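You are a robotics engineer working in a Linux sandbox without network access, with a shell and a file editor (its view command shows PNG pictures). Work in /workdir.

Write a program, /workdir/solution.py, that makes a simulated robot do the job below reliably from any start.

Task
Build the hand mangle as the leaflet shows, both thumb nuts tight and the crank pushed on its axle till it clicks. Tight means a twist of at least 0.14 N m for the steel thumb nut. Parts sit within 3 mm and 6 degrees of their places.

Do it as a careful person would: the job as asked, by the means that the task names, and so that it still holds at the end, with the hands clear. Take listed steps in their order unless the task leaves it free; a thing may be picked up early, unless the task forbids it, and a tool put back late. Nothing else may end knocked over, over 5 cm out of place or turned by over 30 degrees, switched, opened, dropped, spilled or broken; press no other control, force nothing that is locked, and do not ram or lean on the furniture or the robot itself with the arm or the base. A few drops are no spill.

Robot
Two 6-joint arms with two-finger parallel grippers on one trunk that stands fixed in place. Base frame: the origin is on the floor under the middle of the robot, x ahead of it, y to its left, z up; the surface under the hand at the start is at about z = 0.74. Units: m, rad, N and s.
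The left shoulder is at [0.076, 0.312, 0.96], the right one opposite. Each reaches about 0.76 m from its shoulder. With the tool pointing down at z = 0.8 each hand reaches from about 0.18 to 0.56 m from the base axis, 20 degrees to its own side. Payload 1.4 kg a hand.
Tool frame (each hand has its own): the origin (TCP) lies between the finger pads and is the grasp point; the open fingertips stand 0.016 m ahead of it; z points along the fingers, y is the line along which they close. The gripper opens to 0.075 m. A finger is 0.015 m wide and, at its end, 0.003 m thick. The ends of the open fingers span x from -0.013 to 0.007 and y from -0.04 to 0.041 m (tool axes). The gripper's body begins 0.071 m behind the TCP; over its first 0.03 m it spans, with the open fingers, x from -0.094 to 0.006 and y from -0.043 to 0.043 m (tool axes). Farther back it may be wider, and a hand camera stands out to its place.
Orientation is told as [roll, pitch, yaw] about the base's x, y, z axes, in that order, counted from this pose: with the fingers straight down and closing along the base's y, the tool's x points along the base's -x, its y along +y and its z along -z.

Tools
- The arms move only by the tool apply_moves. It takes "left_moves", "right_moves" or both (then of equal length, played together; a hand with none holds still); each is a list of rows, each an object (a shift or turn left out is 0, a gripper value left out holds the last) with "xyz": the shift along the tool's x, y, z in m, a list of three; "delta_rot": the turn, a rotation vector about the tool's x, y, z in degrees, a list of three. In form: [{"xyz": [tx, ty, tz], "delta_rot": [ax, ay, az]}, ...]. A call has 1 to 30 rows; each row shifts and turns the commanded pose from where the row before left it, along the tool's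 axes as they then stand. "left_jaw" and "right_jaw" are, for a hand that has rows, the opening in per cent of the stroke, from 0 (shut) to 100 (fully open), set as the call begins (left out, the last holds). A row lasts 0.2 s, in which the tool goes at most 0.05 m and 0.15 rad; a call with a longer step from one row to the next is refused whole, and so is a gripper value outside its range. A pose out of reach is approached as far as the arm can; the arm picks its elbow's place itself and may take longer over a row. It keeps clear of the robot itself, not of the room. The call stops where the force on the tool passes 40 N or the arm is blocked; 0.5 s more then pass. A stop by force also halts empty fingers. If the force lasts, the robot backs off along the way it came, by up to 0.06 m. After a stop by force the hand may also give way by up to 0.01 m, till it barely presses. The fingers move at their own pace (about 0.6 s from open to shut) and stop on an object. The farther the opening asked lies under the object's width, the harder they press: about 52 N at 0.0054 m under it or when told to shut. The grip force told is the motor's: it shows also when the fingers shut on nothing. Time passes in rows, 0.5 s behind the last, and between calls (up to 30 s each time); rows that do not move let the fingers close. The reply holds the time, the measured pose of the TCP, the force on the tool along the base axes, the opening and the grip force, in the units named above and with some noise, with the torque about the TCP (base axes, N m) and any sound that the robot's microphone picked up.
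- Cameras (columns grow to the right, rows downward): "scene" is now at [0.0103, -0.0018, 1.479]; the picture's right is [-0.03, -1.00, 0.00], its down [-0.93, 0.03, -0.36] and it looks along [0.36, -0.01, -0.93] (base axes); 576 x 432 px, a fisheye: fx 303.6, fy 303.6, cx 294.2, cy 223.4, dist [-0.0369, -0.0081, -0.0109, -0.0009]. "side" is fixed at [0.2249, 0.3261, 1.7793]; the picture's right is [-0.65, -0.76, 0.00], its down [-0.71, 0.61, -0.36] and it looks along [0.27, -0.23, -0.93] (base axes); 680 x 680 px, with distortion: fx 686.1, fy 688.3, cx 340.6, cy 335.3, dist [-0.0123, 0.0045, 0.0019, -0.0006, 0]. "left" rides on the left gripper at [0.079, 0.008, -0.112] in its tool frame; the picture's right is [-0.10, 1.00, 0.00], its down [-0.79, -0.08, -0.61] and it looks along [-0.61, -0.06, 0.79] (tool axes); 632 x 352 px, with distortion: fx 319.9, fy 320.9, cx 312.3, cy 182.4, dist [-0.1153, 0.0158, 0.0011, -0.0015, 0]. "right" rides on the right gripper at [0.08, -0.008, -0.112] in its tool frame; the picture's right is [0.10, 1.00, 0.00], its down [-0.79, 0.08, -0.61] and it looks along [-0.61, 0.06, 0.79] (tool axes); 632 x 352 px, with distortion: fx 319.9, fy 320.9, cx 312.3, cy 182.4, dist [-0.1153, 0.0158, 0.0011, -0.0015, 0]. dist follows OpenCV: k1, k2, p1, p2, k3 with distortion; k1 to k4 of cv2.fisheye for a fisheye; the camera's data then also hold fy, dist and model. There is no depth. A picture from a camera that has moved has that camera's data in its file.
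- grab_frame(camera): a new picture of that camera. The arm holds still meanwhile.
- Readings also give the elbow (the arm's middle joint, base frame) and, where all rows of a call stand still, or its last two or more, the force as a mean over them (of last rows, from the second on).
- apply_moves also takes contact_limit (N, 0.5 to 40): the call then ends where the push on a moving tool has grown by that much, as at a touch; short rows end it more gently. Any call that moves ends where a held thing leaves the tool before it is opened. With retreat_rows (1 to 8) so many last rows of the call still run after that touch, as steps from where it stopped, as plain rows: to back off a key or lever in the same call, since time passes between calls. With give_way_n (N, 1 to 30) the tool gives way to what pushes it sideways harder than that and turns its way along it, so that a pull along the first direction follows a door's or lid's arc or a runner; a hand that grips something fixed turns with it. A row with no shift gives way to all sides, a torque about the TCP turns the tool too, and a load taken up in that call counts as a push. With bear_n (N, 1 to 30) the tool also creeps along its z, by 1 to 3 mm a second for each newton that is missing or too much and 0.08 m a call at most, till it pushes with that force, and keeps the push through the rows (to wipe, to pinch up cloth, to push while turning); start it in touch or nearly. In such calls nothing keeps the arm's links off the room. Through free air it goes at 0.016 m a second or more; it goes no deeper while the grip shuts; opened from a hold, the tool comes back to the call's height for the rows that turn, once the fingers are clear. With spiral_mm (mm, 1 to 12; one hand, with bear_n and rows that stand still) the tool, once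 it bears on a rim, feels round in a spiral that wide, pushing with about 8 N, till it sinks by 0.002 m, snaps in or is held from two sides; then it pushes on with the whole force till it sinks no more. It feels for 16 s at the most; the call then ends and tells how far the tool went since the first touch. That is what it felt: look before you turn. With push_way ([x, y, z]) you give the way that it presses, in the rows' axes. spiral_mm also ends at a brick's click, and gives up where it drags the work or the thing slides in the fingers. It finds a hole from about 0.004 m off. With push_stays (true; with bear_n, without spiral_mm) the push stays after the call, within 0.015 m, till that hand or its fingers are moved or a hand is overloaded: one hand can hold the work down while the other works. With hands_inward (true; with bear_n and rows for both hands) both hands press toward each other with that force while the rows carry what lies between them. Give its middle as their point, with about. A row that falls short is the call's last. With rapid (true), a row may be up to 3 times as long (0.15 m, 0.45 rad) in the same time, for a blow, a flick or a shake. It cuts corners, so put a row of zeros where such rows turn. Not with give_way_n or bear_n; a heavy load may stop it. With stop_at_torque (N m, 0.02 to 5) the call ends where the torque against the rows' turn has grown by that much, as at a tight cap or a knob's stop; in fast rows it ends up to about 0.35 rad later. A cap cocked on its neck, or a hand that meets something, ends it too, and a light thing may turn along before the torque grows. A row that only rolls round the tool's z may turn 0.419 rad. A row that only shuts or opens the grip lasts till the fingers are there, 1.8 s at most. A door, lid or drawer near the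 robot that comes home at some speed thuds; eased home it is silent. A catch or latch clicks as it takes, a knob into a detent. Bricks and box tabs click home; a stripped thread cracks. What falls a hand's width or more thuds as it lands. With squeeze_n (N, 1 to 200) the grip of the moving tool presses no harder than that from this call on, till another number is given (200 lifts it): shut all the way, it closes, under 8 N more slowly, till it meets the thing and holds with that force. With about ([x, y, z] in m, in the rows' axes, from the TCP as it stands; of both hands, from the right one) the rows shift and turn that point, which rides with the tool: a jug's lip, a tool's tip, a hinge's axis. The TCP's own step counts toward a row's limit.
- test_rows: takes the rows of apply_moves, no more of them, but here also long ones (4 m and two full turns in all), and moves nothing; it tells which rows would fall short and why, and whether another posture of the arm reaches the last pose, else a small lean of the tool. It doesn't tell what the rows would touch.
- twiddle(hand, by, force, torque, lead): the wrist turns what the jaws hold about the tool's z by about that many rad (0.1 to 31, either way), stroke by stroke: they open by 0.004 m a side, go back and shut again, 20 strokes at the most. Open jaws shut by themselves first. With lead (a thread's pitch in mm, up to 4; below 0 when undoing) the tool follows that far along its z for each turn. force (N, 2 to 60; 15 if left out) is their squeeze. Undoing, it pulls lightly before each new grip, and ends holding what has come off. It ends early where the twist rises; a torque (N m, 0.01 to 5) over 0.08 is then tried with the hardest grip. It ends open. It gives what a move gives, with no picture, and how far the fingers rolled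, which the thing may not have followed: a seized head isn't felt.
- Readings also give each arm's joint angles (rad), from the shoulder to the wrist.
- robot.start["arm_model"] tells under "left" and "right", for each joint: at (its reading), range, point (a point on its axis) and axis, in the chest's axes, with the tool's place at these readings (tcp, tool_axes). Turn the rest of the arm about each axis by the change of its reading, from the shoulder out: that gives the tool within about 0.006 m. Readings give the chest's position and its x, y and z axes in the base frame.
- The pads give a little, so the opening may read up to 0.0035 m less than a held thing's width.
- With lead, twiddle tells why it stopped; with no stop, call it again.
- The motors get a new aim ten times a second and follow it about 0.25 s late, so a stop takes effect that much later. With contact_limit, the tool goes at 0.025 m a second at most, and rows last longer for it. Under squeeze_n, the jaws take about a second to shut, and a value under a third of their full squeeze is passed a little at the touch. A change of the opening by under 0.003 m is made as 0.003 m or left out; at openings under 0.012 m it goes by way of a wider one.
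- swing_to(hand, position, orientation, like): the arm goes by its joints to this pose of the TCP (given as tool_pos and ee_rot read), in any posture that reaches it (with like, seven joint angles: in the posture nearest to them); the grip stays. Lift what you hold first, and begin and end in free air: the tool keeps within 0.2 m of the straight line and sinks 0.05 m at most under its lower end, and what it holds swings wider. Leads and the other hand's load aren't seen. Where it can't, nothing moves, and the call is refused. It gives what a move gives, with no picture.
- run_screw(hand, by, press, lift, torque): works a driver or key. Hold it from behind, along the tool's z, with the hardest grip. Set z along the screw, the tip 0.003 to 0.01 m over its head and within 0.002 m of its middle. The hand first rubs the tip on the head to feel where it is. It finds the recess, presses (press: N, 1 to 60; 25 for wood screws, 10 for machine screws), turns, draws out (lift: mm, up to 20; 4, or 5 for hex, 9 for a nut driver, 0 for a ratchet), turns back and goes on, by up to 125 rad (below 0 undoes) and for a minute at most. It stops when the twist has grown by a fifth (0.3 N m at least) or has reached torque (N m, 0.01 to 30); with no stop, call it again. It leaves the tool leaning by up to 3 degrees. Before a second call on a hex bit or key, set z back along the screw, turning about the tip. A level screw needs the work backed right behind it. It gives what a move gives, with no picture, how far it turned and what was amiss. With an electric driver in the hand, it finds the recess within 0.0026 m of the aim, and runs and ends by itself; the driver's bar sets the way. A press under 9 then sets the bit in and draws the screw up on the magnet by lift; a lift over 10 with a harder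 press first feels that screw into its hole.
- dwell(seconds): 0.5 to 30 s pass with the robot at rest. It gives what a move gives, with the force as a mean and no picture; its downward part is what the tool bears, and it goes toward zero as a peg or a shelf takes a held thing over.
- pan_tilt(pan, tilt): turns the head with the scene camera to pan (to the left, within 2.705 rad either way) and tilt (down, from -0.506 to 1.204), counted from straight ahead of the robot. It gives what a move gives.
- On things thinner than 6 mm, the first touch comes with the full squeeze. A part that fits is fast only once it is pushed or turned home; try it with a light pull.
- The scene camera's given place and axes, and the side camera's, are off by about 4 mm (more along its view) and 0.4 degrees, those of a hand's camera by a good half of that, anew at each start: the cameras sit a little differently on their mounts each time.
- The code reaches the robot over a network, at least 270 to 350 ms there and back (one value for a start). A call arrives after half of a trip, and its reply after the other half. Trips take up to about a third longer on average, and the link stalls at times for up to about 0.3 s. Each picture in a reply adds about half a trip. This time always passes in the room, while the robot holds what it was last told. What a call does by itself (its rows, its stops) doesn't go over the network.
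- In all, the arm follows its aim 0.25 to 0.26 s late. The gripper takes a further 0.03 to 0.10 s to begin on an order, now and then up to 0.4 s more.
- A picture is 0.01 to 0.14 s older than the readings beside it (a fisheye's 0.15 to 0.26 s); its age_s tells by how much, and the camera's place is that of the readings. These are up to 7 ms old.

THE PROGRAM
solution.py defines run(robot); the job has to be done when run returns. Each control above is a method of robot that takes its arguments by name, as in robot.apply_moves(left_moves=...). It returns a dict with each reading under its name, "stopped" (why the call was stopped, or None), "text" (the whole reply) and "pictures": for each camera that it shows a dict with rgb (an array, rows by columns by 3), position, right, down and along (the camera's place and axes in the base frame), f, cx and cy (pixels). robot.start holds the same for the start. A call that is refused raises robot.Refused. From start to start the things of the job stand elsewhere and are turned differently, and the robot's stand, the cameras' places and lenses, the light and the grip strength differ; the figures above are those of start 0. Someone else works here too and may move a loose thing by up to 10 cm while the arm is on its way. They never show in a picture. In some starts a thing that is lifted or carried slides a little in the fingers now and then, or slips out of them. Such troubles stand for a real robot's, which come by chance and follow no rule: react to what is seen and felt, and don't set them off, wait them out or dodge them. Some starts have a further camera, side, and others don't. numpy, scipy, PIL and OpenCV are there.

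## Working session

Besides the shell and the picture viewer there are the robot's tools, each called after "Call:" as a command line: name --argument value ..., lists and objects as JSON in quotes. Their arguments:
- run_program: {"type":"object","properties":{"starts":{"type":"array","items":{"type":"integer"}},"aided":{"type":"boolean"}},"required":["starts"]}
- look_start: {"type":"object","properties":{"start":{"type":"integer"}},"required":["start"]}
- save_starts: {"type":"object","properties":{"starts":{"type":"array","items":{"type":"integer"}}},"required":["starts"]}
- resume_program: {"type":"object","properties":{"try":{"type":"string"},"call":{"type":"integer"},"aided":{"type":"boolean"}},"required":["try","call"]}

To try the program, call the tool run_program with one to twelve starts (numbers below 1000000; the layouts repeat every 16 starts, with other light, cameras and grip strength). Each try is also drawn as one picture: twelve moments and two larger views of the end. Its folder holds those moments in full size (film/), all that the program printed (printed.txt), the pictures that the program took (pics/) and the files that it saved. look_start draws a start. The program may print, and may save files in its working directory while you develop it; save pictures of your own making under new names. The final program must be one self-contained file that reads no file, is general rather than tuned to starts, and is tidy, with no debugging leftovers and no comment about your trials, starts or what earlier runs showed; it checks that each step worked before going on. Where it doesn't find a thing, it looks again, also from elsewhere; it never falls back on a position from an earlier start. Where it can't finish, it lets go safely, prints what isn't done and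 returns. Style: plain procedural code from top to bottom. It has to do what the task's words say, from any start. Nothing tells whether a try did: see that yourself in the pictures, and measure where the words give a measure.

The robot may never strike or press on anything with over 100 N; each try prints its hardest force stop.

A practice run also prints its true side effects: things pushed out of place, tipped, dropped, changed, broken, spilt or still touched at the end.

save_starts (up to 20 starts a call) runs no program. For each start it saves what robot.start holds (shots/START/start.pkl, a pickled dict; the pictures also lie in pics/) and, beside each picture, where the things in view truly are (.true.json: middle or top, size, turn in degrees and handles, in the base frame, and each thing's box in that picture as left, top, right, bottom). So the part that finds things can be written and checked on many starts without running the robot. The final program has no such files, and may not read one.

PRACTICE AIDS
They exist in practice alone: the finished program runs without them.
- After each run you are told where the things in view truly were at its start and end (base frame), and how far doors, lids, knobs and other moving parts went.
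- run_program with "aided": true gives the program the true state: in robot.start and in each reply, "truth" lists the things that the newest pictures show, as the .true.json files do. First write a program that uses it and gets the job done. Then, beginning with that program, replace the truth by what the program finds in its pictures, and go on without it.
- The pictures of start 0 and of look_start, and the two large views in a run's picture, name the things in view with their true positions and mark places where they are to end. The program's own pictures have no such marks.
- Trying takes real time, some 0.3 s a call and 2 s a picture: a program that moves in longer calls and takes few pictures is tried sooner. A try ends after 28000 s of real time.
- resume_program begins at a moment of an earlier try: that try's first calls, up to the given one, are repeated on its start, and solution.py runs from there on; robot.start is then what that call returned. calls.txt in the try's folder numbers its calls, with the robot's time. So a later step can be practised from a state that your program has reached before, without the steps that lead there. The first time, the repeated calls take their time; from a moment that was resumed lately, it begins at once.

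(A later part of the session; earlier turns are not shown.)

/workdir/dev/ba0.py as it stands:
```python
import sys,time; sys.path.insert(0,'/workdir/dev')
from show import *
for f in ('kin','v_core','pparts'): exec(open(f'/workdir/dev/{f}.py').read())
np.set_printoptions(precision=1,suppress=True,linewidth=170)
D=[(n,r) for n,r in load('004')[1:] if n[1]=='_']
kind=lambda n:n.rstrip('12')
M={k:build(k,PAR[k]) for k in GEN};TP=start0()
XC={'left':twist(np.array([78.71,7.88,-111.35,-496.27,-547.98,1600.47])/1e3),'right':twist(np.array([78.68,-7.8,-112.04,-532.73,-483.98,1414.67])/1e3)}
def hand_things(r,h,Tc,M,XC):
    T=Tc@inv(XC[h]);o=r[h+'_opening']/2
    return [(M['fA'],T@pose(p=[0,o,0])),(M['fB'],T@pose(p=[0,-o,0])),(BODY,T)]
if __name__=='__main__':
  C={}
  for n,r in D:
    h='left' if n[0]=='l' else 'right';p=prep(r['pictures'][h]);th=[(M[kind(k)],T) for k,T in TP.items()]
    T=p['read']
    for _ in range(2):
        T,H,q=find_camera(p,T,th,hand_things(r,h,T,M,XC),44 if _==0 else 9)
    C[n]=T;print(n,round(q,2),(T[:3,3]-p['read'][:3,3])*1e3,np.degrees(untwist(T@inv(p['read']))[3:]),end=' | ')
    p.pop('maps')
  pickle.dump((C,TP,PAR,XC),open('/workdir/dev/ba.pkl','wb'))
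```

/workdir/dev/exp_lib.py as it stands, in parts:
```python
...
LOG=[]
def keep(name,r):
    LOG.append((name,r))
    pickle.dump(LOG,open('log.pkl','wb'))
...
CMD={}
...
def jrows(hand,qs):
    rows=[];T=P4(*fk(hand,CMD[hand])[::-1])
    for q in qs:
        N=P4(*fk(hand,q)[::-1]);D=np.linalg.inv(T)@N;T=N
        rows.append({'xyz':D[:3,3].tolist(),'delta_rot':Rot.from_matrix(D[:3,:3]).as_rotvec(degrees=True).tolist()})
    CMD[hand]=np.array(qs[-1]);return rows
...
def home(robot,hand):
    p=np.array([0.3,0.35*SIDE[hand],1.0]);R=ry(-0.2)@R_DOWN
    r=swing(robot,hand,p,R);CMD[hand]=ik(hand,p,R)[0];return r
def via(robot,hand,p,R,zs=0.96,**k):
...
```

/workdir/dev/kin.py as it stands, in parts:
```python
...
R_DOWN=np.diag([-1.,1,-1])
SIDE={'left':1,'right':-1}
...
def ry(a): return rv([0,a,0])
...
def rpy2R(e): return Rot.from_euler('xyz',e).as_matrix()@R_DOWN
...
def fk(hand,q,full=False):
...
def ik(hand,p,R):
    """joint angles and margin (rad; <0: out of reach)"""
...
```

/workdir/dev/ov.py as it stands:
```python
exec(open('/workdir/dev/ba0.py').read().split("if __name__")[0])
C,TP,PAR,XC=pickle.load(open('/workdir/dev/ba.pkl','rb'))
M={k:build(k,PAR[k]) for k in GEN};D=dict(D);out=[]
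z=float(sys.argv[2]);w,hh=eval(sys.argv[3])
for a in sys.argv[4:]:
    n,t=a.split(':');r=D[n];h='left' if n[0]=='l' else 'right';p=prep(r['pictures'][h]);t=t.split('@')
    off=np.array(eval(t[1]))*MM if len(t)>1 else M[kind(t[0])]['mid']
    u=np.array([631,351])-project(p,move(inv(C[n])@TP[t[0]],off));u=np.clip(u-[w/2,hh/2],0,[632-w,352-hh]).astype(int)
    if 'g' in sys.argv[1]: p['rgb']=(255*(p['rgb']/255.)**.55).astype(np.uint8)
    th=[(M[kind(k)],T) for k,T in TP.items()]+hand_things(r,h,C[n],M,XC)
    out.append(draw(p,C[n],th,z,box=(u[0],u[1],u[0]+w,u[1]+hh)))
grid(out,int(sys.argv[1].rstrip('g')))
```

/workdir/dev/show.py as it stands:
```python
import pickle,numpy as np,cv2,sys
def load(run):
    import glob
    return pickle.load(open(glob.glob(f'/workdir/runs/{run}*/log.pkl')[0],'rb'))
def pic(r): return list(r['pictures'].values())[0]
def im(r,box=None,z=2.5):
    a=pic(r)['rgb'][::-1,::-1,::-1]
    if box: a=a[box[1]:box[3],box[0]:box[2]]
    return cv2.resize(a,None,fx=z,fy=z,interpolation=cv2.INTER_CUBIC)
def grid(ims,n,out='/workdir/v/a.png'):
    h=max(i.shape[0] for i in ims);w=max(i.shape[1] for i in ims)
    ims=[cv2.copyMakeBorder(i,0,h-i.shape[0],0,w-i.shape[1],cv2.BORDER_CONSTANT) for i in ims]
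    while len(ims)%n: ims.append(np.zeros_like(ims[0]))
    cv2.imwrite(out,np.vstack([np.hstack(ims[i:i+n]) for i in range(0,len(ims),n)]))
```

```bash
cd /workdir; cat > dev/e4.py <<'E'
import time
rng=np.random.default_rng(0)
B=np.array([9,20,24,20,12,12])*1e-3
def both(robot,name,d,Q,**k):
    r=robot.apply_moves(**{h+'_moves':jrows(h,[Q[h]+x for x in d]) for h in SIDE},**k)
    r['cmd']={h:v.copy() for h,v in CMD.items()};r['d']=np.array(d);r['Q']=Q;LOG.append((name,r));return r
def run(robot):
    print(time.strftime('%X'))
    for h in SIDE: home(robot,h)
    for h in SIDE: via(robot,h,np.array([.46,.17*SIDE[h],.96]),ry(-.25)@R_DOWN)
    Q={h:CMD[h].copy() for h in SIDE};Z=np.zeros(6)
    for name,(a0,a1,n,rep) in dict(A=(2,0.3,10,1),B=(3,0.3,10,1),C=(2,0.3,20,1),D=(1.6,0.3,8,2),E=(2,0.5,5,1)).items():
        for i in range(6):
            d=rng.choice([-1,1],6)*B*2.5
            both(robot,'dith'+name,[d,d,Z,Z]+[B*a*(-1)**j for j,a in enumerate(np.linspace(a0,a1,n)) for _ in range(rep)]+[Z],Q)
    for sg in (1,-1):
        for i in range(22): both(robot,f'ramp{sg}',[sg*B*(i*.2-(0 if sg>0 else 4.2))],Q)
    for amp in (1,1.5,2,2.5,3):
        both(robot,'reset',[B*a*(-1)**j for j,a in enumerate(np.linspace(2.5,.3,12))]+[Z],Q)
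        for sg in (1,1,-1,-1): both(robot,f'pulse{amp*sg}',[B*amp*sg,Z],Q)
    for v in (.15,.3,.6,1.2):
        for sg in (1,-1):
            both(robot,f'speed{v*sg}',[sg*B*(-2.4+v*(j+1)) for j in range(min(30,int(4.8/v)))],Q)
            r=robot.dwell(seconds=2);r['cmd']={h:v.copy() for h,v in CMD.items()};r['Q']=Q;LOG.append(('dwell',r))
    keep('end',r)
    print(time.strftime('%X'),r['time'])
E
cat dev/kin.py dev/exp_lib.py dev/e4.py > solution.py
```

```text
(no output)
```

Call:
run_program --starts '[0,3,5]'

```text
start 0: the program crashed; ended at 11 s after 5 calls; force stops 0; side effects: none; picture: runs/005_start0/film.png
truly, at the start (base frame, m): drip pan middle [0.595, -0.265, 0.76], turned 0.0 degrees; side frame middle [0.65, 0.265, 0.798], turned 0.0 degrees; lower bearing middle [0.524, 0.233, 0.76], turned 48.0 degrees; upper bearing middle [0.369, 0.231, 0.765], turned -175.0 degrees; rubber buffer middle [0.493, 0.109, 0.759], turned -171.0 degrees; side frame middle [0.575, 0.265, 0.798], turned 0.0 degrees; lower bearing middle [0.348, 0.11, 0.76], turned -114.0 degrees; upper bearing middle [0.441, 0.283, 0.765], turned 85.0 degrees; rubber buffer middle [0.464, -0.029, 0.759], turned 147.0 degrees; lower roller middle [0.53, 0.411, 0.768], turned -90.0 degrees; upper roller middle [0.519, 0.347, 0.768], turned -90.0 degrees; pressure bar middle [0.405, 0.06, 0.766], turned -90.0 degrees; feed apron middle [0.595, -0.185, 0.779], turned 0.0 degrees; steel thumb nut middle [0.384, -0.148, 0.759], turned 179.0 degrees; steel thumb nut middle [0.464, -0.326, 0.751], turned -114.0 degrees; mangle crank middle [0.458, -0.17, 0.763], turned -90.0 degrees
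truly, at the end (base frame, m): drip pan middle [0.595, -0.265, 0.76], turned 0.0 degrees; side frame middle [0.65, 0.265, 0.798], turned 0.0 degrees; lower bearing middle [0.524, 0.233, 0.76], turned 48.0 degrees; upper bearing middle [0.369, 0.231, 0.765], turned -175.0 degrees; rubber buffer middle [0.493, 0.109, 0.759], turned -171.0 degrees; side frame middle [0.575, 0.265, 0.798], turned 0.0 degrees; lower bearing middle [0.348, 0.11, 0.76], turned -114.0 degrees; upper bearing middle [0.441, 0.283, 0.765], turned 85.0 degrees; rubber buffer middle [0.464, -0.029, 0.759], turned 147.0 degrees; lower roller middle [0.53, 0.411, 0.768], turned -90.0 degrees; upper roller middle [0.519, 0.347, 0.768], turned -90.0 degrees; pressure bar middle [0.405, 0.06, 0.766], turned -90.0 degrees; feed apron middle [0.595, -0.185, 0.779], turned 0.0 degrees; steel thumb nut middle [0.384, -0.148, 0.759], turned 179.0 degrees; steel thumb nut middle [0.464, -0.326, 0.751], turned -114.0 degrees; mangle crank middle [0.458, -0.17, 0.763], turned -90.0 degrees
23:29:04
Traceback (most recent call last):
  File "solution.py", line 108, in run
    both(robot,'dith'+name,[d,d,Z,Z]+[B*a*(-1)**j for j,a in enumerate(np.linspace(a0,a1,n)) for _ in range(rep)]+[Z],Q)
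    ~~~~^^^^^^^^^^^^^^^^^^^^^^^^^^^^^^^^^^^^^^^^^^^^^^^^^^^^^^^^^^^^^^^^^^^^^^^^^^^^^^^^^^^^^^^^^^^^^^^^^^^^^^^^^^^^^^^^
  File "solution.py", line 98, in both
    r=robot.apply_moves(**{h+'_moves':jrows(h,[Q[h]+x for x in d]) for h in SIDE},**k)
Refused: row 6 steps farther than a row can; nothing moved

start 3: the program crashed; ended at 11 s after 5 calls; force stops 0; side effects: none; picture: runs/005_start3/film.png
truly, at the start (base frame, m): drip pan middle [0.511, -0.351, 0.76], turned 99.0 degrees; side frame middle [0.6, 0.215, 0.798], turned 0.0 degrees; lower bearing middle [0.485, 0.204, 0.76], turned 82.0 degrees; upper bearing middle [0.422, 0.239, 0.765], turned -62.0 degrees; rubber buffer middle [0.296, 0.078, 0.759], turned 68.0 degrees; side frame middle [0.525, 0.215, 0.798], turned 0.0 degrees; lower bearing middle [0.312, 0.323, 0.76], turned -64.0 degrees; upper bearing middle [0.438, 0.067, 0.765], turned -130.0 degrees; rubber buffer middle [0.266, -0.149, 0.748], turned 68.0 degrees; lower roller middle [0.48, 0.361, 0.768], turned -90.0 degrees; upper roller middle [0.469, 0.297, 0.768], turned -90.0 degrees; pressure bar middle [0.355, 0.01, 0.766], turned -90.0 degrees; feed apron middle [0.642, -0.292, 0.779], turned 41.0 degrees; steel thumb nut middle [0.391, -0.349, 0.759], turned 50.0 degrees; steel thumb nut middle [0.47, -0.156, 0.759], turned -5.0 degrees; mangle crank middle [0.408, -0.22, 0.763], turned -90.0 degrees
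truly, at the end (base frame, m): drip pan middle [0.511, -0.351, 0.76], turned 99.0 degrees; side frame middle [0.6, 0.215, 0.798], turned 0.0 degrees; lower bearing middle [0.485, 0.204, 0.76], turned 82.0 degrees; upper bearing middle [0.422, 0.239, 0.765], turned -62.0 degrees; rubber buffer middle [0.296, 0.078, 0.759], turned 68.0 degrees; side frame middle [0.525, 0.215, 0.798], turned 0.0 degrees; lower bearing middle [0.312, 0.323, 0.76], turned -64.0 degrees; upper bearing middle [0.438, 0.067, 0.765], turned -130.0 degrees; rubber buffer middle [0.266, -0.149, 0.748], turned 68.0 degrees; lower roller middle [0.48, 0.361, 0.768], turned -90.0 degrees; upper roller middle [0.469, 0.297, 0.768], turned -90.0 degrees; pressure bar middle [0.355, 0.01, 0.766], turned -90.0 degrees; feed apron middle [0.642, -0.292, 0.779], turned 41.0 degrees; steel thumb nut middle [0.391, -0.349, 0.759], turned 50.0 degrees; steel thumb nut middle [0.47, -0.156, 0.759], turned -5.0 degrees; mangle crank middle [0.408, -0.22, 0.763], turned -90.0 degrees
23:29:05
Traceback (most recent call last):
  File "solution.py", line 108, in run
    both(robot,'dith'+name,[d,d,Z,Z]+[B*a*(-1)**j for j,a in enumerate(np.linspace(a0,a1,n)) for _ in range(rep)]+[Z],Q)
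    ~~~~^^^^^^^^^^^^^^^^^^^^^^^^^^^^^^^^^^^^^^^^^^^^^^^^^^^^^^^^^^^^^^^^^^^^^^^^^^^^^^^^^^^^^^^^^^^^^^^^^^^^^^^^^^^^^^^^
  File "solution.py", line 98, in both
    r=robot.apply_moves(**{h+'_moves':jrows(h,[Q[h]+x for x in d]) for h in SIDE},**k)
Refused: row 6 steps farther than a row can; nothing moved

start 5: the program crashed; ended at 11 s after 5 calls; force stops 0; side effects: none; picture: runs/005_start5/film.png
truly, at the start (base frame, m): drip pan middle [0.607, -0.343, 0.76], turned 1.0 degrees; side frame middle [0.6, 0.215, 0.798], turned 0.0 degrees; lower bearing middle [0.393, 0.151, 0.76], turned 9.0 degrees; upper bearing middle [0.368, 0.224, 0.765], turned -7.0 degrees; rubber buffer middle [0.275, -0.304, 0.748], turned 91.0 degrees; side frame middle [0.525, 0.215, 0.798], turned 0.0 degrees; lower bearing middle [0.297, 0.051, 0.76], turned 176.0 degrees; upper bearing middle [0.27, 0.237, 0.754], turned 26.0 degrees; rubber buffer middle [0.377, -0.302, 0.759], turned 47.0 degrees; lower roller middle [0.48, 0.361, 0.768], turned -90.0 degrees; upper roller middle [0.469, 0.297, 0.768], turned -90.0 degrees; pressure bar middle [0.355, 0.01, 0.766], turned -90.0 degrees; feed apron middle [0.545, -0.235, 0.779], turned 0.0 degrees; steel thumb nut middle [0.284, -0.104, 0.751], turned -155.0 degrees; steel thumb nut middle [0.279, -0.167, 0.752], turned -88.0 degrees; mangle crank middle [0.408, -0.22, 0.763], turned -90.0 degrees
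truly, at the end (base frame, m): drip pan middle [0.607, -0.343, 0.76], turned 1.0 degrees; side frame middle [0.6, 0.215, 0.798], turned 0.0 degrees; lower bearing middle [0.393, 0.151, 0.76], turned 9.0 degrees; upper bearing middle [0.368, 0.224, 0.765], turned -7.0 degrees; rubber buffer middle [0.275, -0.304, 0.748], turned 91.0 degrees; side frame middle [0.525, 0.215, 0.798], turned 0.0 degrees; lower bearing middle [0.297, 0.051, 0.76], turned 176.0 degrees; upper bearing middle [0.27, 0.237, 0.754], turned 26.0 degrees; rubber buffer middle [0.377, -0.302, 0.759], turned 47.0 degrees; lower roller middle [0.48, 0.361, 0.768], turned -90.0 degrees; upper roller middle [0.469, 0.297, 0.768], turned -90.0 degrees; pressure bar middle [0.355, 0.01, 0.766], turned -90.0 degrees; feed apron middle [0.545, -0.235, 0.779], turned 0.0 degrees; steel thumb nut middle [0.284, -0.104, 0.751], turned -155.0 degrees; steel thumb nut middle [0.279, -0.167, 0.752], turned -88.0 degrees; mangle crank middle [0.408, -0.22, 0.763], turned -90.0 degrees
23:29:05
Traceback (most recent call last):
  File "solution.py", line 108, in run
    both(robot,'dith'+name,[d,d,Z,Z]+[B*a*(-1)**j for j,a in enumerate(np.linspace(a0,a1,n)) for _ in range(rep)]+[Z],Q)
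    ~~~~^^^^^^^^^^^^^^^^^^^^^^^^^^^^^^^^^^^^^^^^^^^^^^^^^^^^^^^^^^^^^^^^^^^^^^^^^^^^^^^^^^^^^^^^^^^^^^^^^^^^^^^^^^^^^^^^
  File "solution.py", line 98, in both
    r=robot.apply_moves(**{h+'_moves':jrows(h,[Q[h]+x for x in d]) for h in SIDE},**k)
Refused: row 6 steps farther than a row can; nothing moved
```

```bash
ls /workdir/runs
```

```text
002_start0
003_start0
004_start0
005_start0
005_start3
005_start5
```

```bash
cd /workdir; sed -i 's/^B=np.array.*/B=np.array([9,20,-24,20,-12,12])*1e-3/; s/d=rng.choice(\[-1,1\],6)\*B\*2.5/d=rng.choice([-1,1],6)*B*1.8/; s/B=(3,0.3,10,1)/B=(2.6,0.3,10,1)/' dev/e4.py; cat dev/kin.py dev/exp_lib.py dev/e4.py > solution.py
python - <<'E'
exec(open('/workdir/solution.py').read())
class Rb:
    def apply_moves(s,**k):
        for h in SIDE:
            for r in k.get(h+'_moves',[]):
                assert np.linalg.norm(r['xyz'])<.05 and np.linalg.norm(r['delta_rot'])<8.5,r
        return dict(stopped=None,time=0)
    def swing_to(s,**k): return {}
    def dwell(s,**k): return dict(time=0)
import os;os.chdir('/tmp');run(Rb())
E
```

```text
23:29:34
23:29:34 0
```

Call:
run_program --starts '[0,3,5]'

```text
start 0: the program ran to its end; ended at 282 s after 119 calls; force stops 0; side effects: none; picture: runs/006_start0/film.png
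truly, at the start (base frame, m): drip pan middle [0.595, -0.265, 0.76], turned 0.0 degrees; side frame middle [0.65, 0.265, 0.798], turned 0.0 degrees; lower bearing middle [0.524, 0.233, 0.76], turned 48.0 degrees; upper bearing middle [0.369, 0.231, 0.765], turned -175.0 degrees; rubber buffer middle [0.493, 0.109, 0.759], turned -171.0 degrees; side frame middle [0.575, 0.265, 0.798], turned 0.0 degrees; lower bearing middle [0.348, 0.11, 0.76], turned -114.0 degrees; upper bearing middle [0.441, 0.283, 0.765], turned 85.0 degrees; rubber buffer middle [0.464, -0.029, 0.759], turned 147.0 degrees; lower roller middle [0.53, 0.411, 0.768], turned -90.0 degrees; upper roller middle [0.519, 0.347, 0.768], turned -90.0 degrees; pressure bar middle [0.405, 0.06, 0.766], turned -90.0 degrees; feed apron middle [0.595, -0.185, 0.779], turned 0.0 degrees; steel thumb nut middle [0.384, -0.148, 0.759], turned 179.0 degrees; steel thumb nut middle [0.464, -0.326, 0.751], turned -114.0 degrees; mangle crank middle [0.458, -0.17, 0.763], turned -90.0 degrees
truly, at the end (base frame, m): drip pan middle [0.595, -0.265, 0.76], turned 0.0 degrees; side frame middle [0.65, 0.265, 0.798], turned 0.0 degrees; lower bearing middle [0.524, 0.233, 0.76], turned 48.0 degrees; upper bearing middle [0.369, 0.231, 0.765], turned -175.0 degrees; rubber buffer middle [0.493, 0.109, 0.759], turned -171.0 degrees; side frame middle [0.575, 0.265, 0.798], turned 0.0 degrees; lower bearing middle [0.348, 0.11, 0.76], turned -114.0 degrees; upper bearing middle [0.441, 0.283, 0.765], turned 85.0 degrees; rubber buffer middle [0.464, -0.029, 0.759], turned 147.0 degrees; lower roller middle [0.53, 0.411, 0.768], turned -90.0 degrees; upper roller middle [0.519, 0.347, 0.768], turned -90.0 degrees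; pressure bar middle [0.405, 0.06, 0.766], turned -90.0 degrees; feed apron middle [0.595, -0.185, 0.779], turned 0.0 degrees; steel thumb nut middle [0.384, -0.148, 0.759], turned 179.0 degrees; steel thumb nut middle [0.464, -0.326, 0.751], turned -114.0 degrees; mangle crank middle [0.458, -0.17, 0.763], turned -90.0 degrees
23:30:07
23:34:11 282.0

start 3: the program ran to its end; ended at 288 s after 119 calls; force stops 0; side effects: none; picture: runs/006_start3/film.png
truly, at the start (base frame, m): drip pan middle [0.511, -0.351, 0.76], turned 99.0 degrees; side frame middle [0.6, 0.215, 0.798], turned 0.0 degrees; lower bearing middle [0.485, 0.204, 0.76], turned 82.0 degrees; upper bearing middle [0.422, 0.239, 0.765], turned -62.0 degrees; rubber buffer middle [0.296, 0.078, 0.759], turned 68.0 degrees; side frame middle [0.525, 0.215, 0.798], turned 0.0 degrees; lower bearing middle [0.312, 0.323, 0.76], turned -64.0 degrees; upper bearing middle [0.438, 0.067, 0.765], turned -130.0 degrees; rubber buffer middle [0.266, -0.149, 0.748], turned 68.0 degrees; lower roller middle [0.48, 0.361, 0.768], turned -90.0 degrees; upper roller middle [0.469, 0.297, 0.768], turned -90.0 degrees; pressure bar middle [0.355, 0.01, 0.766], turned -90.0 degrees; feed apron middle [0.642, -0.292, 0.779], turned 41.0 degrees; steel thumb nut middle [0.391, -0.349, 0.759], turned 50.0 degrees; steel thumb nut middle [0.47, -0.156, 0.759], turned -5.0 degrees; mangle crank middle [0.408, -0.22, 0.763], turned -90.0 degrees
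truly, at the end (base frame, m): drip pan middle [0.511, -0.351, 0.76], turned 99.0 degrees; side frame middle [0.6, 0.215, 0.798], turned 0.0 degrees; lower bearing middle [0.485, 0.204, 0.76], turned 82.0 degrees; upper bearing middle [0.422, 0.239, 0.765], turned -62.0 degrees; rubber buffer middle [0.296, 0.078, 0.759], turned 68.0 degrees; side frame middle [0.525, 0.215, 0.798], turned 0.0 degrees; lower bearing middle [0.312, 0.323, 0.76], turned -64.0 degrees; upper bearing middle [0.438, 0.067, 0.765], turned -130.0 degrees; rubber buffer middle [0.266, -0.149, 0.748], turned 68.0 degrees; lower roller middle [0.48, 0.361, 0.768], turned -90.0 degrees; upper roller middle [0.469, 0.297, 0.768], turned -90.0 degrees; pressure bar middle [0.355, 0.01, 0.766], turned -90.0 degrees; feed apron middle [0.642, -0.292, 0.779], turned 41.0 degrees; steel thumb nut middle [0.391, -0.349, 0.759], turned 50.0 degrees; steel thumb nut middle [0.47, -0.156, 0.759], turned -5.0 degrees; mangle crank middle [0.408, -0.22, 0.763], turned -90.0 degrees
23:30:07
23:34:22 288.2

start 5: the program ran to its end; ended at 289 s after 119 calls; force stops 0; side effects: none; picture: runs/006_start5/film.png
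truly, at the start (base frame, m): drip pan middle [0.607, -0.343, 0.76], turned 1.0 degrees; side frame middle [0.6, 0.215, 0.798], turned 0.0 degrees; lower bearing middle [0.393, 0.151, 0.76], turned 9.0 degrees; upper bearing middle [0.368, 0.224, 0.765], turned -7.0 degrees; rubber buffer middle [0.275, -0.304, 0.748], turned 91.0 degrees; side frame middle [0.525, 0.215, 0.798], turned 0.0 degrees; lower bearing middle [0.297, 0.051, 0.76], turned 176.0 degrees; upper bearing middle [0.27, 0.237, 0.754], turned 26.0 degrees; rubber buffer middle [0.377, -0.302, 0.759], turned 47.0 degrees; lower roller middle [0.48, 0.361, 0.768], turned -90.0 degrees; upper roller middle [0.469, 0.297, 0.768], turned -90.0 degrees; pressure bar middle [0.355, 0.01, 0.766], turned -90.0 degrees; feed apron middle [0.545, -0.235, 0.779], turned 0.0 degrees; steel thumb nut middle [0.284, -0.104, 0.751], turned -155.0 degrees; steel thumb nut middle [0.279, -0.167, 0.752], turned -88.0 degrees; mangle crank middle [0.408, -0.22, 0.763], turned -90.0 degrees
truly, at the end (base frame, m): drip pan middle [0.607, -0.343, 0.76], turned 1.0 degrees; side frame middle [0.6, 0.215, 0.798], turned 0.0 degrees; lower bearing middle [0.393, 0.151, 0.76], turned 9.0 degrees; upper bearing middle [0.368, 0.224, 0.765], turned -7.0 degrees; rubber buffer middle [0.275, -0.304, 0.748], turned 91.0 degrees; side frame middle [0.525, 0.215, 0.798], turned 0.0 degrees; lower bearing middle [0.297, 0.051, 0.76], turned 176.0 degrees; upper bearing middle [0.27, 0.237, 0.754], turned 26.0 degrees; rubber buffer middle [0.377, -0.302, 0.759], turned 47.0 degrees; lower roller middle [0.48, 0.361, 0.768], turned -90.0 degrees; upper roller middle [0.469, 0.297, 0.768], turned -90.0 degrees; pressure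 bar middle [0.355, 0.01, 0.766], turned -90.0 degrees; feed apron middle [0.545, -0.235, 0.779], turned 0.0 degrees; steel thumb nut middle [0.284, -0.104, 0.751], turned -155.0 degrees; steel thumb nut middle [0.279, -0.167, 0.752], turned -88.0 degrees; mangle crank middle [0.408, -0.22, 0.763], turned -90.0 degrees
23:30:07
23:34:19 289.0
```

```bash
cd /workdir; cat > dev/arm3.py <<'E'
import sys; sys.path.insert(0,'/workdir/dev')
from show import *
exec(open('/workdir/dev/kin.py').read())
np.set_printoptions(precision=1,suppress=True,linewidth=200)
def qq(r,h):
    a=np.delete(r[h+'_joint angles'],2);b=ik(h,np.array(r[h+'_tool_pos']),rpy2R(r[h+'_ee_rot']))[0];return (a+b)/2
if __name__=='__main__':
  for s in (0,3,5):
    L=load(f'006_start{s}')
    for h in SIDE:
        for m in 'ABCDE':
            rs=[r for n,r in L if n=='dith'+m]
            e=np.array([qq(r,h)-r['Q'][h] for r in rs])*1e3;p=np.array([r[h+'_tool_pos']-fk(h,r['Q'][h])[0] for r in rs])*1e3
            print(s,h[0],m,e.mean(0),e.std(0),p.mean(0),p.std(0))
  L=load('006_start3');h='left'
  for n,r in L[30:-1]: print(n,np.round((r['cmd'][h]-r['Q'][h])*1e3),np.round((qq(r,h)-r['Q'][h])*1e3),r[h+'_contact_force'])
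E
python dev/arm3.py
```

```text
0 l A [ 2.   6.2  1.   3.  -2.1  4.4] [0.9 3.5 6.4 3.2 1.9 2.8] [-1.3 -1.  -2.8] [1.  0.8 1.6]
0 l B [ 2.6  7.5  2.2  2.7 -1.   5.9] [1.2 4.1 8.  4.6 2.  2.1] [-1.5 -1.1 -3.6] [0.9 0.7 1.9]
0 l C [1.8 0.8 0.9 5.4 1.4 6.5] [1.7 3.5 4.4 3.5 1.9 1.4] [-1.6 -0.2 -0.7] [0.4 0.7 1.4]
0 l D [ 0.8  5.1 -8.7 12.7  1.8  6. ] [1.5 2.2 4.7 3.  0.6 1.5] [-1.1  0.   0.1] [0.9 0.4 1.7]
0 l E [ 1.9  4.9 -9.5 16.   0.6 10.7] [1.6 7.1 6.6 3.2 2.7 2.7] [-1.8 -0.6  0.4] [1.  0.9 2.6]
0 r A [ 2.   6.7  2.1  2.4 -2.1  4.3] [1.5 5.  3.2 1.9 1.9 2. ] [-1.3  0.9 -3.3] [0.6 0.8 2.8]
0 r B [ 2.9  7.3  3.8  1.6 -1.   6.9] [1.6 2.3 5.9 4.1 1.3 1.6] [-1.7  1.2 -4. ] [0.8 0.8 1.9]
0 r C [ 3.1 -0.7 -4.8  8.3  1.7  8.9] [1.  5.3 5.2 4.8 1.4 2. ] [-1.2  1.1  1.4] [0.4 0.6 2.2]
0 r D [  1.4   6.  -10.   12.1   2.    6.1] [0.6 4.9 4.7 1.9 1.3 0.7] [-0.8  0.4  0.1] [0.9 0.4 2. ]
0 r E [ 2.3 -1.1  2.  10.  -0.6 10.5] [2.5 4.7 3.9 2.7 2.8 2.7] [-3.1  0.6 -0.3] [0.9 1.1 2.7]
3 l A [ 1.8  9.   2.1  1.7 -2.   4.4] [1.3 6.  1.6 0.6 2.3 3.8] [-1.3 -1.1 -4.3] [0.3 0.3 2.6]
3 l B [3.6 6.5 4.8 0.3 0.  7.3] [0.8 1.3 3.5 1.8 0.9 1.4] [-1.6 -1.3 -3.9] [0.7 0.1 1.1]
3 l C [ 2.3  0.7 -0.4  5.6  1.6  7.5] [1.5 5.1 3.2 2.5 0.7 1.8] [-1.5 -0.6 -0.3] [0.4 0.5 2. ]
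3 l D [ 1.2  4.2 -7.4 10.6  2.4  6.7] [0.5 1.9 3.1 2.1 0.8 1.6] [-0.9 -0.1  0.1] [0.5 0.1 1.1]
3 l E [ 2.9  3.8 -7.9 13.3  1.1 12.8] [1.  4.7 4.8 3.7 3.6 2.9] [-1.7 -1.1  0.4] [0.5 0.9 2.5]
3 r A [ 2.9  9.1 -2.3  5.3 -1.7  5.5] [1.  5.8 3.6 2.1 2.3 3.3] [-1.2  1.4 -3.2] [0.5 0.6 2.6]
3 r B [3.8 6.2 3.4 1.7 0.1 7.4] [0.7 2.3 4.1 2.6 1.  1.3] [-1.6  1.4 -3.4] [0.3 0.2 1.3]
3 r C [ 2.9  2.  -0.8  5.8  1.5  8.6] [1.3 5.1 3.  2.3 0.6 1.9] [-1.6  0.9 -0.7] [0.2 0.5 2.1]
3 r D [ 1.4  5.1 -6.  10.9  2.9  6.3] [0.6 2.6 4.1 2.3 0.9 0.8] [-1.3  0.  -0.6] [0.5 0.2 0.9]
3 r E [ 3.1  1.5 -5.5 13.1  0.1 11.3] [0.7 8.  1.8 2.3 2.6 2.5] [-2.3  1.1  0.7] [0.6 0.7 3.1]
5 l A [ 2.5  6.7  1.   2.5 -2.4  6. ] [1.9 4.8 6.8 2.1 2.8 3.6] [-1.3 -1.4 -3. ] [1.5 0.8 2.5]
5 l B [ 3.3  9.4  2.4  1.2 -1.   8.1] [2.  4.5 4.1 3.1 1.1 2.5] [-1.4 -1.5 -4.5] [0.8 0.6 1.5]
5 l C [ 1.9  4.2 -5.1  7.8  1.9  8.2] [1.7 5.1 4.8 5.8 1.9 2.1] [-0.9 -0.5 -0.4] [0.5 0.6 1.5]
5 l D [ 1.4  4.1 -8.2 13.1  2.2  7.7] [2.1 3.3 4.9 2.3 0.8 1.8] [-1.2 -0.1  0.3] [0.8 0.9 1.5]
5 l E [  2.7   4.1 -12.1  16.5   1.   12.2] [1.8 2.9 5.5 2.8 2.1 3.2] [-1.5 -1.1  1.3] [0.8 0.9 2. ]
5 r A [ 2.6  6.8  0.9  3.2 -2.3  5.1] [1.2 7.  6.7 3.8 3.2 2.7] [-1.4  1.3 -3. ] [0.9 0.6 2.9]
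5 r B [ 4.6  7.4  4.1  1.1 -0.7  9.2] [1.8 4.3 5.9 3.2 1.7 3. ] [-1.8  1.9 -4.1] [0.3 1.  1.7]
5 r C [ 3.1  1.6 -1.7  6.7  1.2  8.4] [1.4 4.1 2.9 3.4 2.1 2.2] [-1.6  0.9 -0.3] [0.5 0.8 1.5]
5 r D [-0.1  6.7 -5.9 10.3  0.8  6.4] [1.4 3.2 4.4 2.6 1.9 2.4] [-1.1 -0.2 -1.2] [0.7 0.8 1.5]
5 r E [ 1.2  1.7 -4.7 13.   1.  10.5] [1.8 5.1 9.  4.2 1.8 2.7] [-2.1  0.2  0.4] [0.9 1.2 3. ]
ramp1 [0. 0. 0. 0. 0. 0.] [ 4.  8. -5. 13.  2. 15.] [-0.9, 0.2, -0.7]
ramp1 [ 2.  4. -5.  4. -2.  2.] [ 6.  8. -6. 14.  2. 15.] [-0.8, 0.5, -0.8]
ramp1 [  4.   8. -10.   8.  -5.   5.] [ 5.  8. -7. 14.  1. 15.] [-0.3, 0.0, 0.0]
ramp1 [  5.  12. -14.  12.  -7.   7.] [ 6.  9. -8. 17. -0. 15.] [-2.0, -0.5, -0.3]
ramp1 [  7.  16. -19.  16. -10.  10.] [  7.   9. -16.  21.  -1.  15.] [-1.6, 1.2, -1.6]
ramp1 [  9.  20. -24.  20. -12.  12.] [  8.   9. -24.  27.  -1.  16.] [-2.2, 0.3, -0.4]
ramp1 [ 11.  24. -29.  24. -14.  14.] [  8.   9. -26.  29.  -2.  17.] [-2.0, 1.0, -1.2]
ramp1 [ 13.  28. -34.  28. -17.  17.] [ 10.   9. -26.  29.  -2.  17.] [-2.2, 0.8, -0.3]
ramp1 [ 14.  32. -38.  32. -19.  19.] [ 10.  10. -30.  34. -12.  17.] [-2.6, 0.8, -0.1]
ramp1 [ 16.  36. -43.  36. -22.  22.] [ 10.  10. -30.  34. -12.  20.] [-2.5, 1.8, -0.7]
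ramp1 [ 18.  40. -48.  40. -24.  24.] [ 13.  11. -31.  35. -14.  20.] [-2.3, 1.3, -1.1]
ramp1 [ 20.  44. -53.  44. -26.  26.] [ 13.  23. -46.  48. -18.  20.] [-3.5, 1.2, -2.1]
ramp1 [ 22.  48. -58.  48. -29.  29.] [ 17.  26. -50.  50. -18.  24.] [-3.0, 1.8, -1.7]
ramp1 [ 23.  52. -62.  52. -31.  31.] [ 20.  25. -49.  50. -18.  26.] [-2.7, 1.5, -1.2]
ramp1 [ 25.  56. -67.  56. -34.  34.] [ 20.  34. -59.  59. -20.  33.] [-3.6, 2.0, -1.2]
ramp1 [ 27.  60. -72.  60. -36.  36.] [ 22.  35. -62.  64. -21.  35.] [-2.4, 2.0, -0.8]
ramp1 [ 29.  64. -77.  64. -38.  38.] [ 23.  38. -68.  67. -31.  36.] [-2.7, 1.1, -0.5]
ramp1 [ 31.  68. -82.  68. -41.  41.] [ 26.  39. -68.  67. -32.  36.] [-3.7, 1.4, -0.7]
ramp1 [ 32.  72. -86.  72. -43.  43.] [ 26.  52. -85.  78. -35.  37.] [-2.8, 1.3, -1.2]
ramp1 [ 34.  76. -91.  76. -46.  46.] [ 28.  51. -84.  82. -36.  38.] [-2.3, 1.4, -0.6]
ramp1 [ 36.  80. -96.  80. -48.  48.] [ 29.  54. -85.  82. -37.  46.] [-3.3, 1.5, -2.0]
ramp1 [  38.   84. -101.   84.  -50.   50.] [ 31.  60. -94.  90. -39.  47.] [-3.4, 1.9, -0.9]
ramp-1 [  38.   84. -101.   84.  -50.   50.] [ 32.  60. -95.  90. -39.  48.] [-3.7, 1.2, -1.6]
ramp-1 [ 36.  80. -96.  80. -48.  48.] [ 31.  61. -95.  90. -40.  47.] [-3.3, 1.6, -1.2]
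ramp-1 [ 34.  76. -91.  76. -46.  46.] [ 31.  60. -95.  90. -42.  47.] [-2.3, 0.6, -1.1]
ramp-1 [ 32.  72. -86.  72. -43.  43.] [ 31.  61. -96.  91. -41.  47.] [-1.7, -0.1, -0.4]
ramp-1 [ 31.  68. -82.  68. -41.  41.] [ 31.  60. -96.  90. -40.  47.] [0.6, -0.3, 0.1]
ramp-1 [ 29.  64. -77.  64. -38.  38.] [ 29.  61. -96.  91. -41.  47.] [-0.4, -0.4, 0.0]
ramp-1 [ 27.  60. -72.  60. -36.  36.] [ 27.  61. -84.  78. -40.  46.] [1.7, -0.5, 0.7]
ramp-1 [ 25.  56. -67.  56. -34.  34.] [ 27.  61. -84.  76. -39.  46.] [0.8, -1.1, 1.2]
ramp-1 [ 23.  52. -62.  52. -31.  31.] [ 27.  61. -83.  75. -38.  45.] [0.8, -0.8, 1.1]
ramp-1 [ 22.  48. -58.  48. -29.  29.] [ 26.  61. -83.  75. -38.  45.] [0.9, -0.7, -0.4]
ramp-1 [ 20.  44. -53.  44. -26.  26.] [ 26.  61. -77.  67. -36.  46.] [2.2, -0.8, 0.6]
ramp-1 [ 18.  40. -48.  40. -24.  24.] [ 26.  61. -75.  67. -37.  41.] [1.8, -0.2, 0.7]
ramp-1 [ 16.  36. -43.  36. -22.  22.] [ 24.  59. -59.  56. -33.  38.] [2.3, -0.5, 0.6]
ramp-1 [ 14.  32. -38.  32. -19.  19.] [ 22.  60. -60.  54. -29.  36.] [2.5, -1.2, 0.6]
ramp-1 [ 13.  28. -34.  28. -17.  17.] [ 21.  50. -46.  44. -25.  36.] [2.6, -1.7, 1.1]
ramp-1 [ 11.  24. -29.  24. -14.  14.] [ 19.  50. -45.  44. -24.  33.] [1.5, -0.7, 0.0]
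ramp-1 [  9.  20. -24.  20. -12.  12.] [ 16.  44. -36.  38. -20.  31.] [3.5, -1.5, 0.6]
ramp-1 [  7.  16. -19.  16. -10.  10.] [ 16.  41. -35.  36. -19.  30.] [1.7, -1.2, 1.1]
ramp-1 [  5.  12. -14.  12.  -7.   7.] [ 12.  40. -34.  35. -18.  28.] [1.9, -1.3, 0.6]
ramp-1 [  4.   8. -10.   8.  -5.   5.] [ 12.  37. -31.  28. -15.  19.] [2.6, -1.2, 0.4]
ramp-1 [ 2.  4. -5.  4. -2.  2.] [ 10.  35. -31.  28. -13.  20.] [3.3, -1.1, 0.9]
ramp-1 [0. 0. 0. 0. 0. 0.] [ 10.  25. -18.  21.  -6.  20.] [2.7, -1.5, 0.6]
reset [0. 0. 0. 0. 0. 0.] [ 4.  8. -1. 12.  2. 13.] [0.2, 0.3, -0.7]
pulse1 [0. 0. 0. 0. 0. 0.] [  5.   9. -14.  20.   2.  14.] [1.6, -1.1, 0.0]
pulse1 [0. 0. 0. 0. 0. 0.] [  4.   8. -13.  19.   2.  14.] [0.2, -0.3, 1.5]
pulse-1 [0. 0. 0. 0. 0. 0.] [ 5.  7.  2.  7.  2. 13.] [1.1, -0.5, -0.5]
pulse-1 [0. 0. 0. 0. 0. 0.] [ 5.  7.  2.  7.  3. 13.] [1.0, -1.7, 0.1]
reset [0. 0. 0. 0. 0. 0.] [ 5.  6. -4. 11.  2. 12.] [-0.5, 0.1, -0.5]
pulse1.5 [0. 0. 0. 0. 0. 0.] [  4.   5. -14.  19.   1.  12.] [1.2, -0.6, 0.7]
pulse1.5 [0. 0. 0. 0. 0. 0.] [  3.   5. -16.  22.   1.  12.] [0.5, -1.1, 1.0]
pulse-1.5 [0. 0. 0. 0. 0. 0.] [ 4.  4.  4.  9.  4. 10.] [-1.3, 0.9, -0.6]
pulse-1.5 [0. 0. 0. 0. 0. 0.] [ 3.  4.  2.  7.  6. 10.] [-0.7, 0.4, -0.7]
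reset [0. 0. 0. 0. 0. 0.] [ 3.  0. -4. 15.  1. 10.] [-0.1, -0.3, -0.9]
pulse2 [0. 0. 0. 0. 0. 0.] [  3.  -1. -14.  22.  -2.  11.] [0.9, 1.3, 0.6]
pulse2 [0. 0. 0. 0. 0. 0.] [  5.  -0. -18.  27.  -1.  13.] [1.2, -0.9, 0.6]
pulse-2 [0. 0. 0. 0. 0. 0.] [ 1. -2. 13.  2.  5.  8.] [-1.0, 0.5, -0.5]
pulse-2 [0. 0. 0. 0. 0. 0.] [ 1. -3. 17. -1.  5.  6.] [-1.5, 0.9, -1.1]
reset [0. 0. 0. 0. 0. 0.] [ 3.  4. -1. 12.  2.  8.] [0.1, 1.1, -0.9]
pulse2.5 [0. 0. 0. 0. 0. 0.] [  5.   7. -20.  23.  -5.  12.] [2.1, -0.7, 0.7]
pulse2.5 [0. 0. 0. 0. 0. 0.] [  5.   6. -21.  25.  -7.  14.] [1.7, -1.3, 0.6]
pulse-2.5 [0. 0. 0. 0. 0. 0.] [ 1. -2.  6.  6.  9.  7.] [-1.4, 0.6, -0.3]
pulse-2.5 [0. 0. 0. 0. 0. 0.] [  1. -10.   6.   7.  11.   3.] [-2.3, 0.5, -0.7]
reset [0. 0. 0. 0. 0. 0.] [ 4. -3. -7. 16.  2.  8.] [1.6, -0.6, 1.8]
pulse3 [0. 0. 0. 0. 0. 0.] [  8.   7. -19.  29.  -6.  17.] [2.2, -0.5, 0.3]
pulse3 [0. 0. 0. 0. 0. 0.] [10. 10. -7. 21. -8. 19.] [1.6, -1.0, 0.5]
pulse-3 [0. 0. 0. 0. 0. 0.] [ -2. -18.   8.   5.  12.   5.] [-2.1, 1.3, -0.9]
pulse-3 [0. 0. 0. 0. 0. 0.] [ -3. -22.  22.  -7.  12.   1.] [-1.7, 1.3, -1.0]
speed0.15 [ 19.  42. -50.  42. -25.  25.] [ 15.   9. -32.  43. -10.  27.] [-3.6, 1.4, -1.5]
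dwell [ 19.  42. -50.  42. -25.  25.] [ 15.  11. -34.  46. -13.  26.] [-3.8, 2.3, -1.2]
speed-0.15 [-19. -42.  50. -42.  25. -25.] [ -9. -18.  30. -15.  15.  -2.] [3.0, -1.2, 0.1]
dwell [-19. -42.  50. -42.  25. -25.] [-11. -21.  33. -17.  17.  -7.] [1.9, 0.4, 0.5]
speed0.3 [ 22.  48. -58.  48. -29.  29.] [ 19.  22. -46.  50. -15.  26.] [-2.8, 1.6, -1.4]
dwell [ 22.  48. -58.  48. -29.  29.] [ 20.  23. -46.  54. -16.  26.] [-3.0, 1.7, -1.0]
speed-0.3 [-22. -48.  58. -48.  29. -29.] [-13. -24.  36. -20.  21.  -8.] [2.9, -1.3, 0.3]
dwell [-22. -48.  58. -48.  29. -29.] [-13. -25.  38. -22.  21.  -8.] [2.4, -1.4, -0.1]
speed0.6 [ 22.  48. -58.  48. -29.  29.] [ 20.  23. -48.  53. -15.  31.] [-2.4, 0.5, 0.2]
dwell [ 22.  48. -58.  48. -29.  29.] [ 20.  23. -48.  52. -17.  31.] [-2.3, 0.7, -1.8]
speed-0.6 [-22. -48.  58. -48.  29. -29.] [-12. -28.  41. -21.  22.  -9.] [2.1, -1.2, 0.9]
dwell [-22. -48.  58. -48.  29. -29.] [-11. -28.  43. -25.  25.  -9.] [2.3, -0.6, 0.8]
speed1.2 [ 22.  48. -58.  48. -29.  29.] [ 19.  23. -42.  45. -15.  22.] [-2.5, 1.5, -1.0]
dwell [ 22.  48. -58.  48. -29.  29.] [ 20.  23. -42.  49. -18.  30.] [-2.6, 1.3, -0.9]
speed-1.2 [-22. -48.  58. -48.  29. -29.] [-11. -29.  36. -16.  21.  -7.] [3.0, -1.2, 0.9]
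dwell [-22. -48.  58. -48.  29. -29.] [-13. -30.  42. -26.  23. -12.] [1.9, -0.5, 1.4]
```

```bash
cd /workdir; cat > dev/arm4.py <<'E'
exec(open('/workdir/dev/arm3.py').read().split("if __name__")[0])
np.set_printoptions(precision=2)
def jac(h,q):
    p,R=fk(h,q);J=[]
    for i in range(6):
        a,b=fk(h,q+np.eye(6)[i]*1e-5);J.append(np.r_[a-p,Rot.from_matrix(b@R.T).as_rotvec()]/1e-5)
    return np.array(J).T
for s in (0,3):
  L=load(f'006_start{s}')[:-1]
  for h in SIDE:
    lag=np.array([r['cmd'][h]-qq(r,h) for n,r in L]);W=np.array([np.r_[r[h+'_contact_force'],r[h+'_torque']] for n,r in L])
    J=jac(h,L[0][1]['Q'][h]);tau=W@J
    A=np.c_[lag,np.ones(len(lag))];K=np.linalg.lstsq(A,tau,rcond=None)[0]
    print(s,h);print(K.T, (tau-A@K).std(0))
    K=np.linalg.lstsq(A,W,rcond=None)[0];print(K.T,(W-A@K).std(0))
print(J)
E
python dev/arm4.py | head -60
```

```text
0 left
[[ -8.96  -0.99  -9.76   2.55  18.57  -3.49   0.09]
 [ 27.01   1.71 -12.76  -4.08 -14.71 -13.2    0.01]
 [ 28.54  15.96 -12.33  -8.64 -17.63   5.31   0.08]
 [ 12.92  15.93  -4.68  -6.2   -7.1   14.41   0.08]
 [  5.34   0.75   4.25  -0.45  -8.3    1.03  -0.03]
 [ -0.98  -1.31  -0.34   0.65   2.98  -1.79  -0.  ]] [0.19 0.25 0.32 0.22 0.08 0.03]
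[[-36.39 -60.81  22.39  23.24  22.63 -56.22  -0.34]
 [ 31.74  22.81  15.92 -14.44 -55.29  28.69  -0.1 ]
 [-64.8   -4.2   31.4   11.32  44.25  32.27   0.01]
 [  2.2    0.32   0.41   0.73   0.13  -0.53   0.01]
 [  0.4   -0.07  -0.32   0.24   3.13  -0.12   0.01]
 [  0.99  -0.23   0.48   0.2    0.6   -0.68  -0.  ]] [0.87 0.48 0.62 0.02 0.02 0.02]
0 right
[[  2.4   -9.01  -5.33  -4.3   -0.68   0.32  -0.04]
 [ 10.24  -2.12  -8.87   4.04  -1.81   8.39   0.25]
 [ 24.13   7.34 -11.91   5.23 -17.86  11.5    0.29]
 [ 18.96   9.16  -6.37   3.33 -17.72   6.31   0.14]
 [  0.34   4.51   2.18   2.11  -0.03  -0.66   0.02]
 [ -1.    -2.29  -0.19  -1.65  -0.1   -0.83  -0.03]] [0.25 0.26 0.34 0.23 0.1  0.03]
[[-73.7  -29.71  29.7   -5.7   70.99 -25.03  -0.47]
 [-17.69 -33.77  -3.59 -14.85  18.74  -8.97  -0.28]
 [-25.25   4.79  23.72  -8.18   5.13 -22.27  -0.63]
 [ -1.3   -0.75  -0.28  -0.48   0.38   0.8    0.  ]
 [ -0.29  -0.45   0.58   0.64   0.38  -0.3    0.  ]
 [ -0.1    0.64  -0.03   0.9    1.05   0.66   0.01]] [0.91 0.61 0.65 0.02 0.02 0.02]
3 left
[[  9.07  -2.15  11.9   12.4   -5.13 -13.97   0.  ]
 [ 42.57  -7.27 -25.58 -19.12  -8.04  -2.18  -0.  ]
 [ 65.69   2.28 -34.39 -24.33 -12.72   3.13   0.08]
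 [ 40.11   7.44 -18.63 -12.67  -8.28   5.36   0.09]
 [ -3.58   1.41  -4.74  -5.04   1.71   6.49   0.01]
 [ -0.03  -1.68   1.59   1.49  -0.03  -2.55  -0.01]] [0.19 0.24 0.29 0.19 0.08 0.03]
[[-165.85  -27.35   65.75   40.35   34.16   -7.22   -0.32]
 [  28.44   16.44  -49.82  -43.08    1.81   38.75    0.12]
 [-112.04   18.53   67.49   49.54   19.62    7.68    0.02]
 [  -0.58    0.46    0.39    0.06   -0.36    1.11    0.01]
 [  -2.24    0.01    1.41    0.74   -0.07    0.58    0.01]
 [   1.11   -0.87   -0.52   -0.41   -0.04   -0.59   -0.01]] [0.76 0.5  0.6  0.02 0.02 0.02]
3 right
[[ -3.66  -2.88  -1.03  -3.8    6.45   5.4    0.02]
 [  5.62  -3.06 -23.29 -15.75  -4.66  13.44   0.07]
 [ 27.5   13.57 -12.46  -2.93 -13.3    7.42   0.16]
 [ 24.65  16.16   2.03   6.36 -10.95   0.06   0.12]
 [  2.57   2.08  -0.16   1.29  -2.12  -2.38  -0.01]
 [ -0.75  -1.63   0.42  -0.82   0.58  -0.23  -0.01]] [0.23 0.22 0.28 0.2  0.09 0.04]
[[-99.33 -63.77 -13.38 -31.39  38.41   5.89  -0.5 ]
 [-38.51 -28.45  -5.6  -20.06  27.27  13.45  -0.12]
 [-17.98   5.94  56.68  34.66  12.17 -28.61  -0.19]
 [ -0.77  -0.67   0.63   0.8   -0.42  -0.24   0.01]
 [ -1.91  -0.93  -0.41  -1.71   0.08   2.    -0.  ]
 [ -1.17   0.21  -0.53   0.14   0.54   0.78   0.01]] [0.81 0.56 0.57 0.02 0.02 0.02]
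[[-0.13 -0.   -0.22 -0.23  0.05  0.  ]
 [ 0.4  -0.   -0.07 -0.08 -0.16  0.04]
 [ 0.   -0.4  -0.27 -0.02 -0.    0.  ]
 [-0.   -0.31 -0.31 -0.31 -0.92  0.25]
 [-0.    0.95  0.95  0.95 -0.3   0.  ]
 [ 1.    0.    0.    0.   -0.24 -0.97]]
```

```bash
cd /workdir
python dev/ov.py 3g 4 "(160,120)" r_ap1:apron r_ap2:apron r_ap3:apron r_ap1:pan r_ap2:pan r_ap3:pan; cp v/a.png v/b.png
python - <<'E'
import cv2,numpy as np,sys
sys.path.insert(0,'dev');from show import grid
grid([cv2.imread(f'shots/{s}/pics/000_side.png')[60:680:,0:680][::1] if __import__('os').path.exists(f'shots/{s}/pics/000_side.png') else np.zeros((620,680,3),np.uint8) for s in range(16)],4)
a=cv2.imread('v/a.png');cv2.imwrite('v/a.png',cv2.resize(a,None,fx=.7,fy=.7,interpolation=cv2.INTER_AREA))
E
ls shots/1/pics
```

```text
000_left.json
000_left.png
000_left.true.json
000_right.json
000_right.png
000_right.true.json
000_scene.json
000_scene.png
000_scene.true.json
000_side.json
000_side.png
000_side.true.json
```

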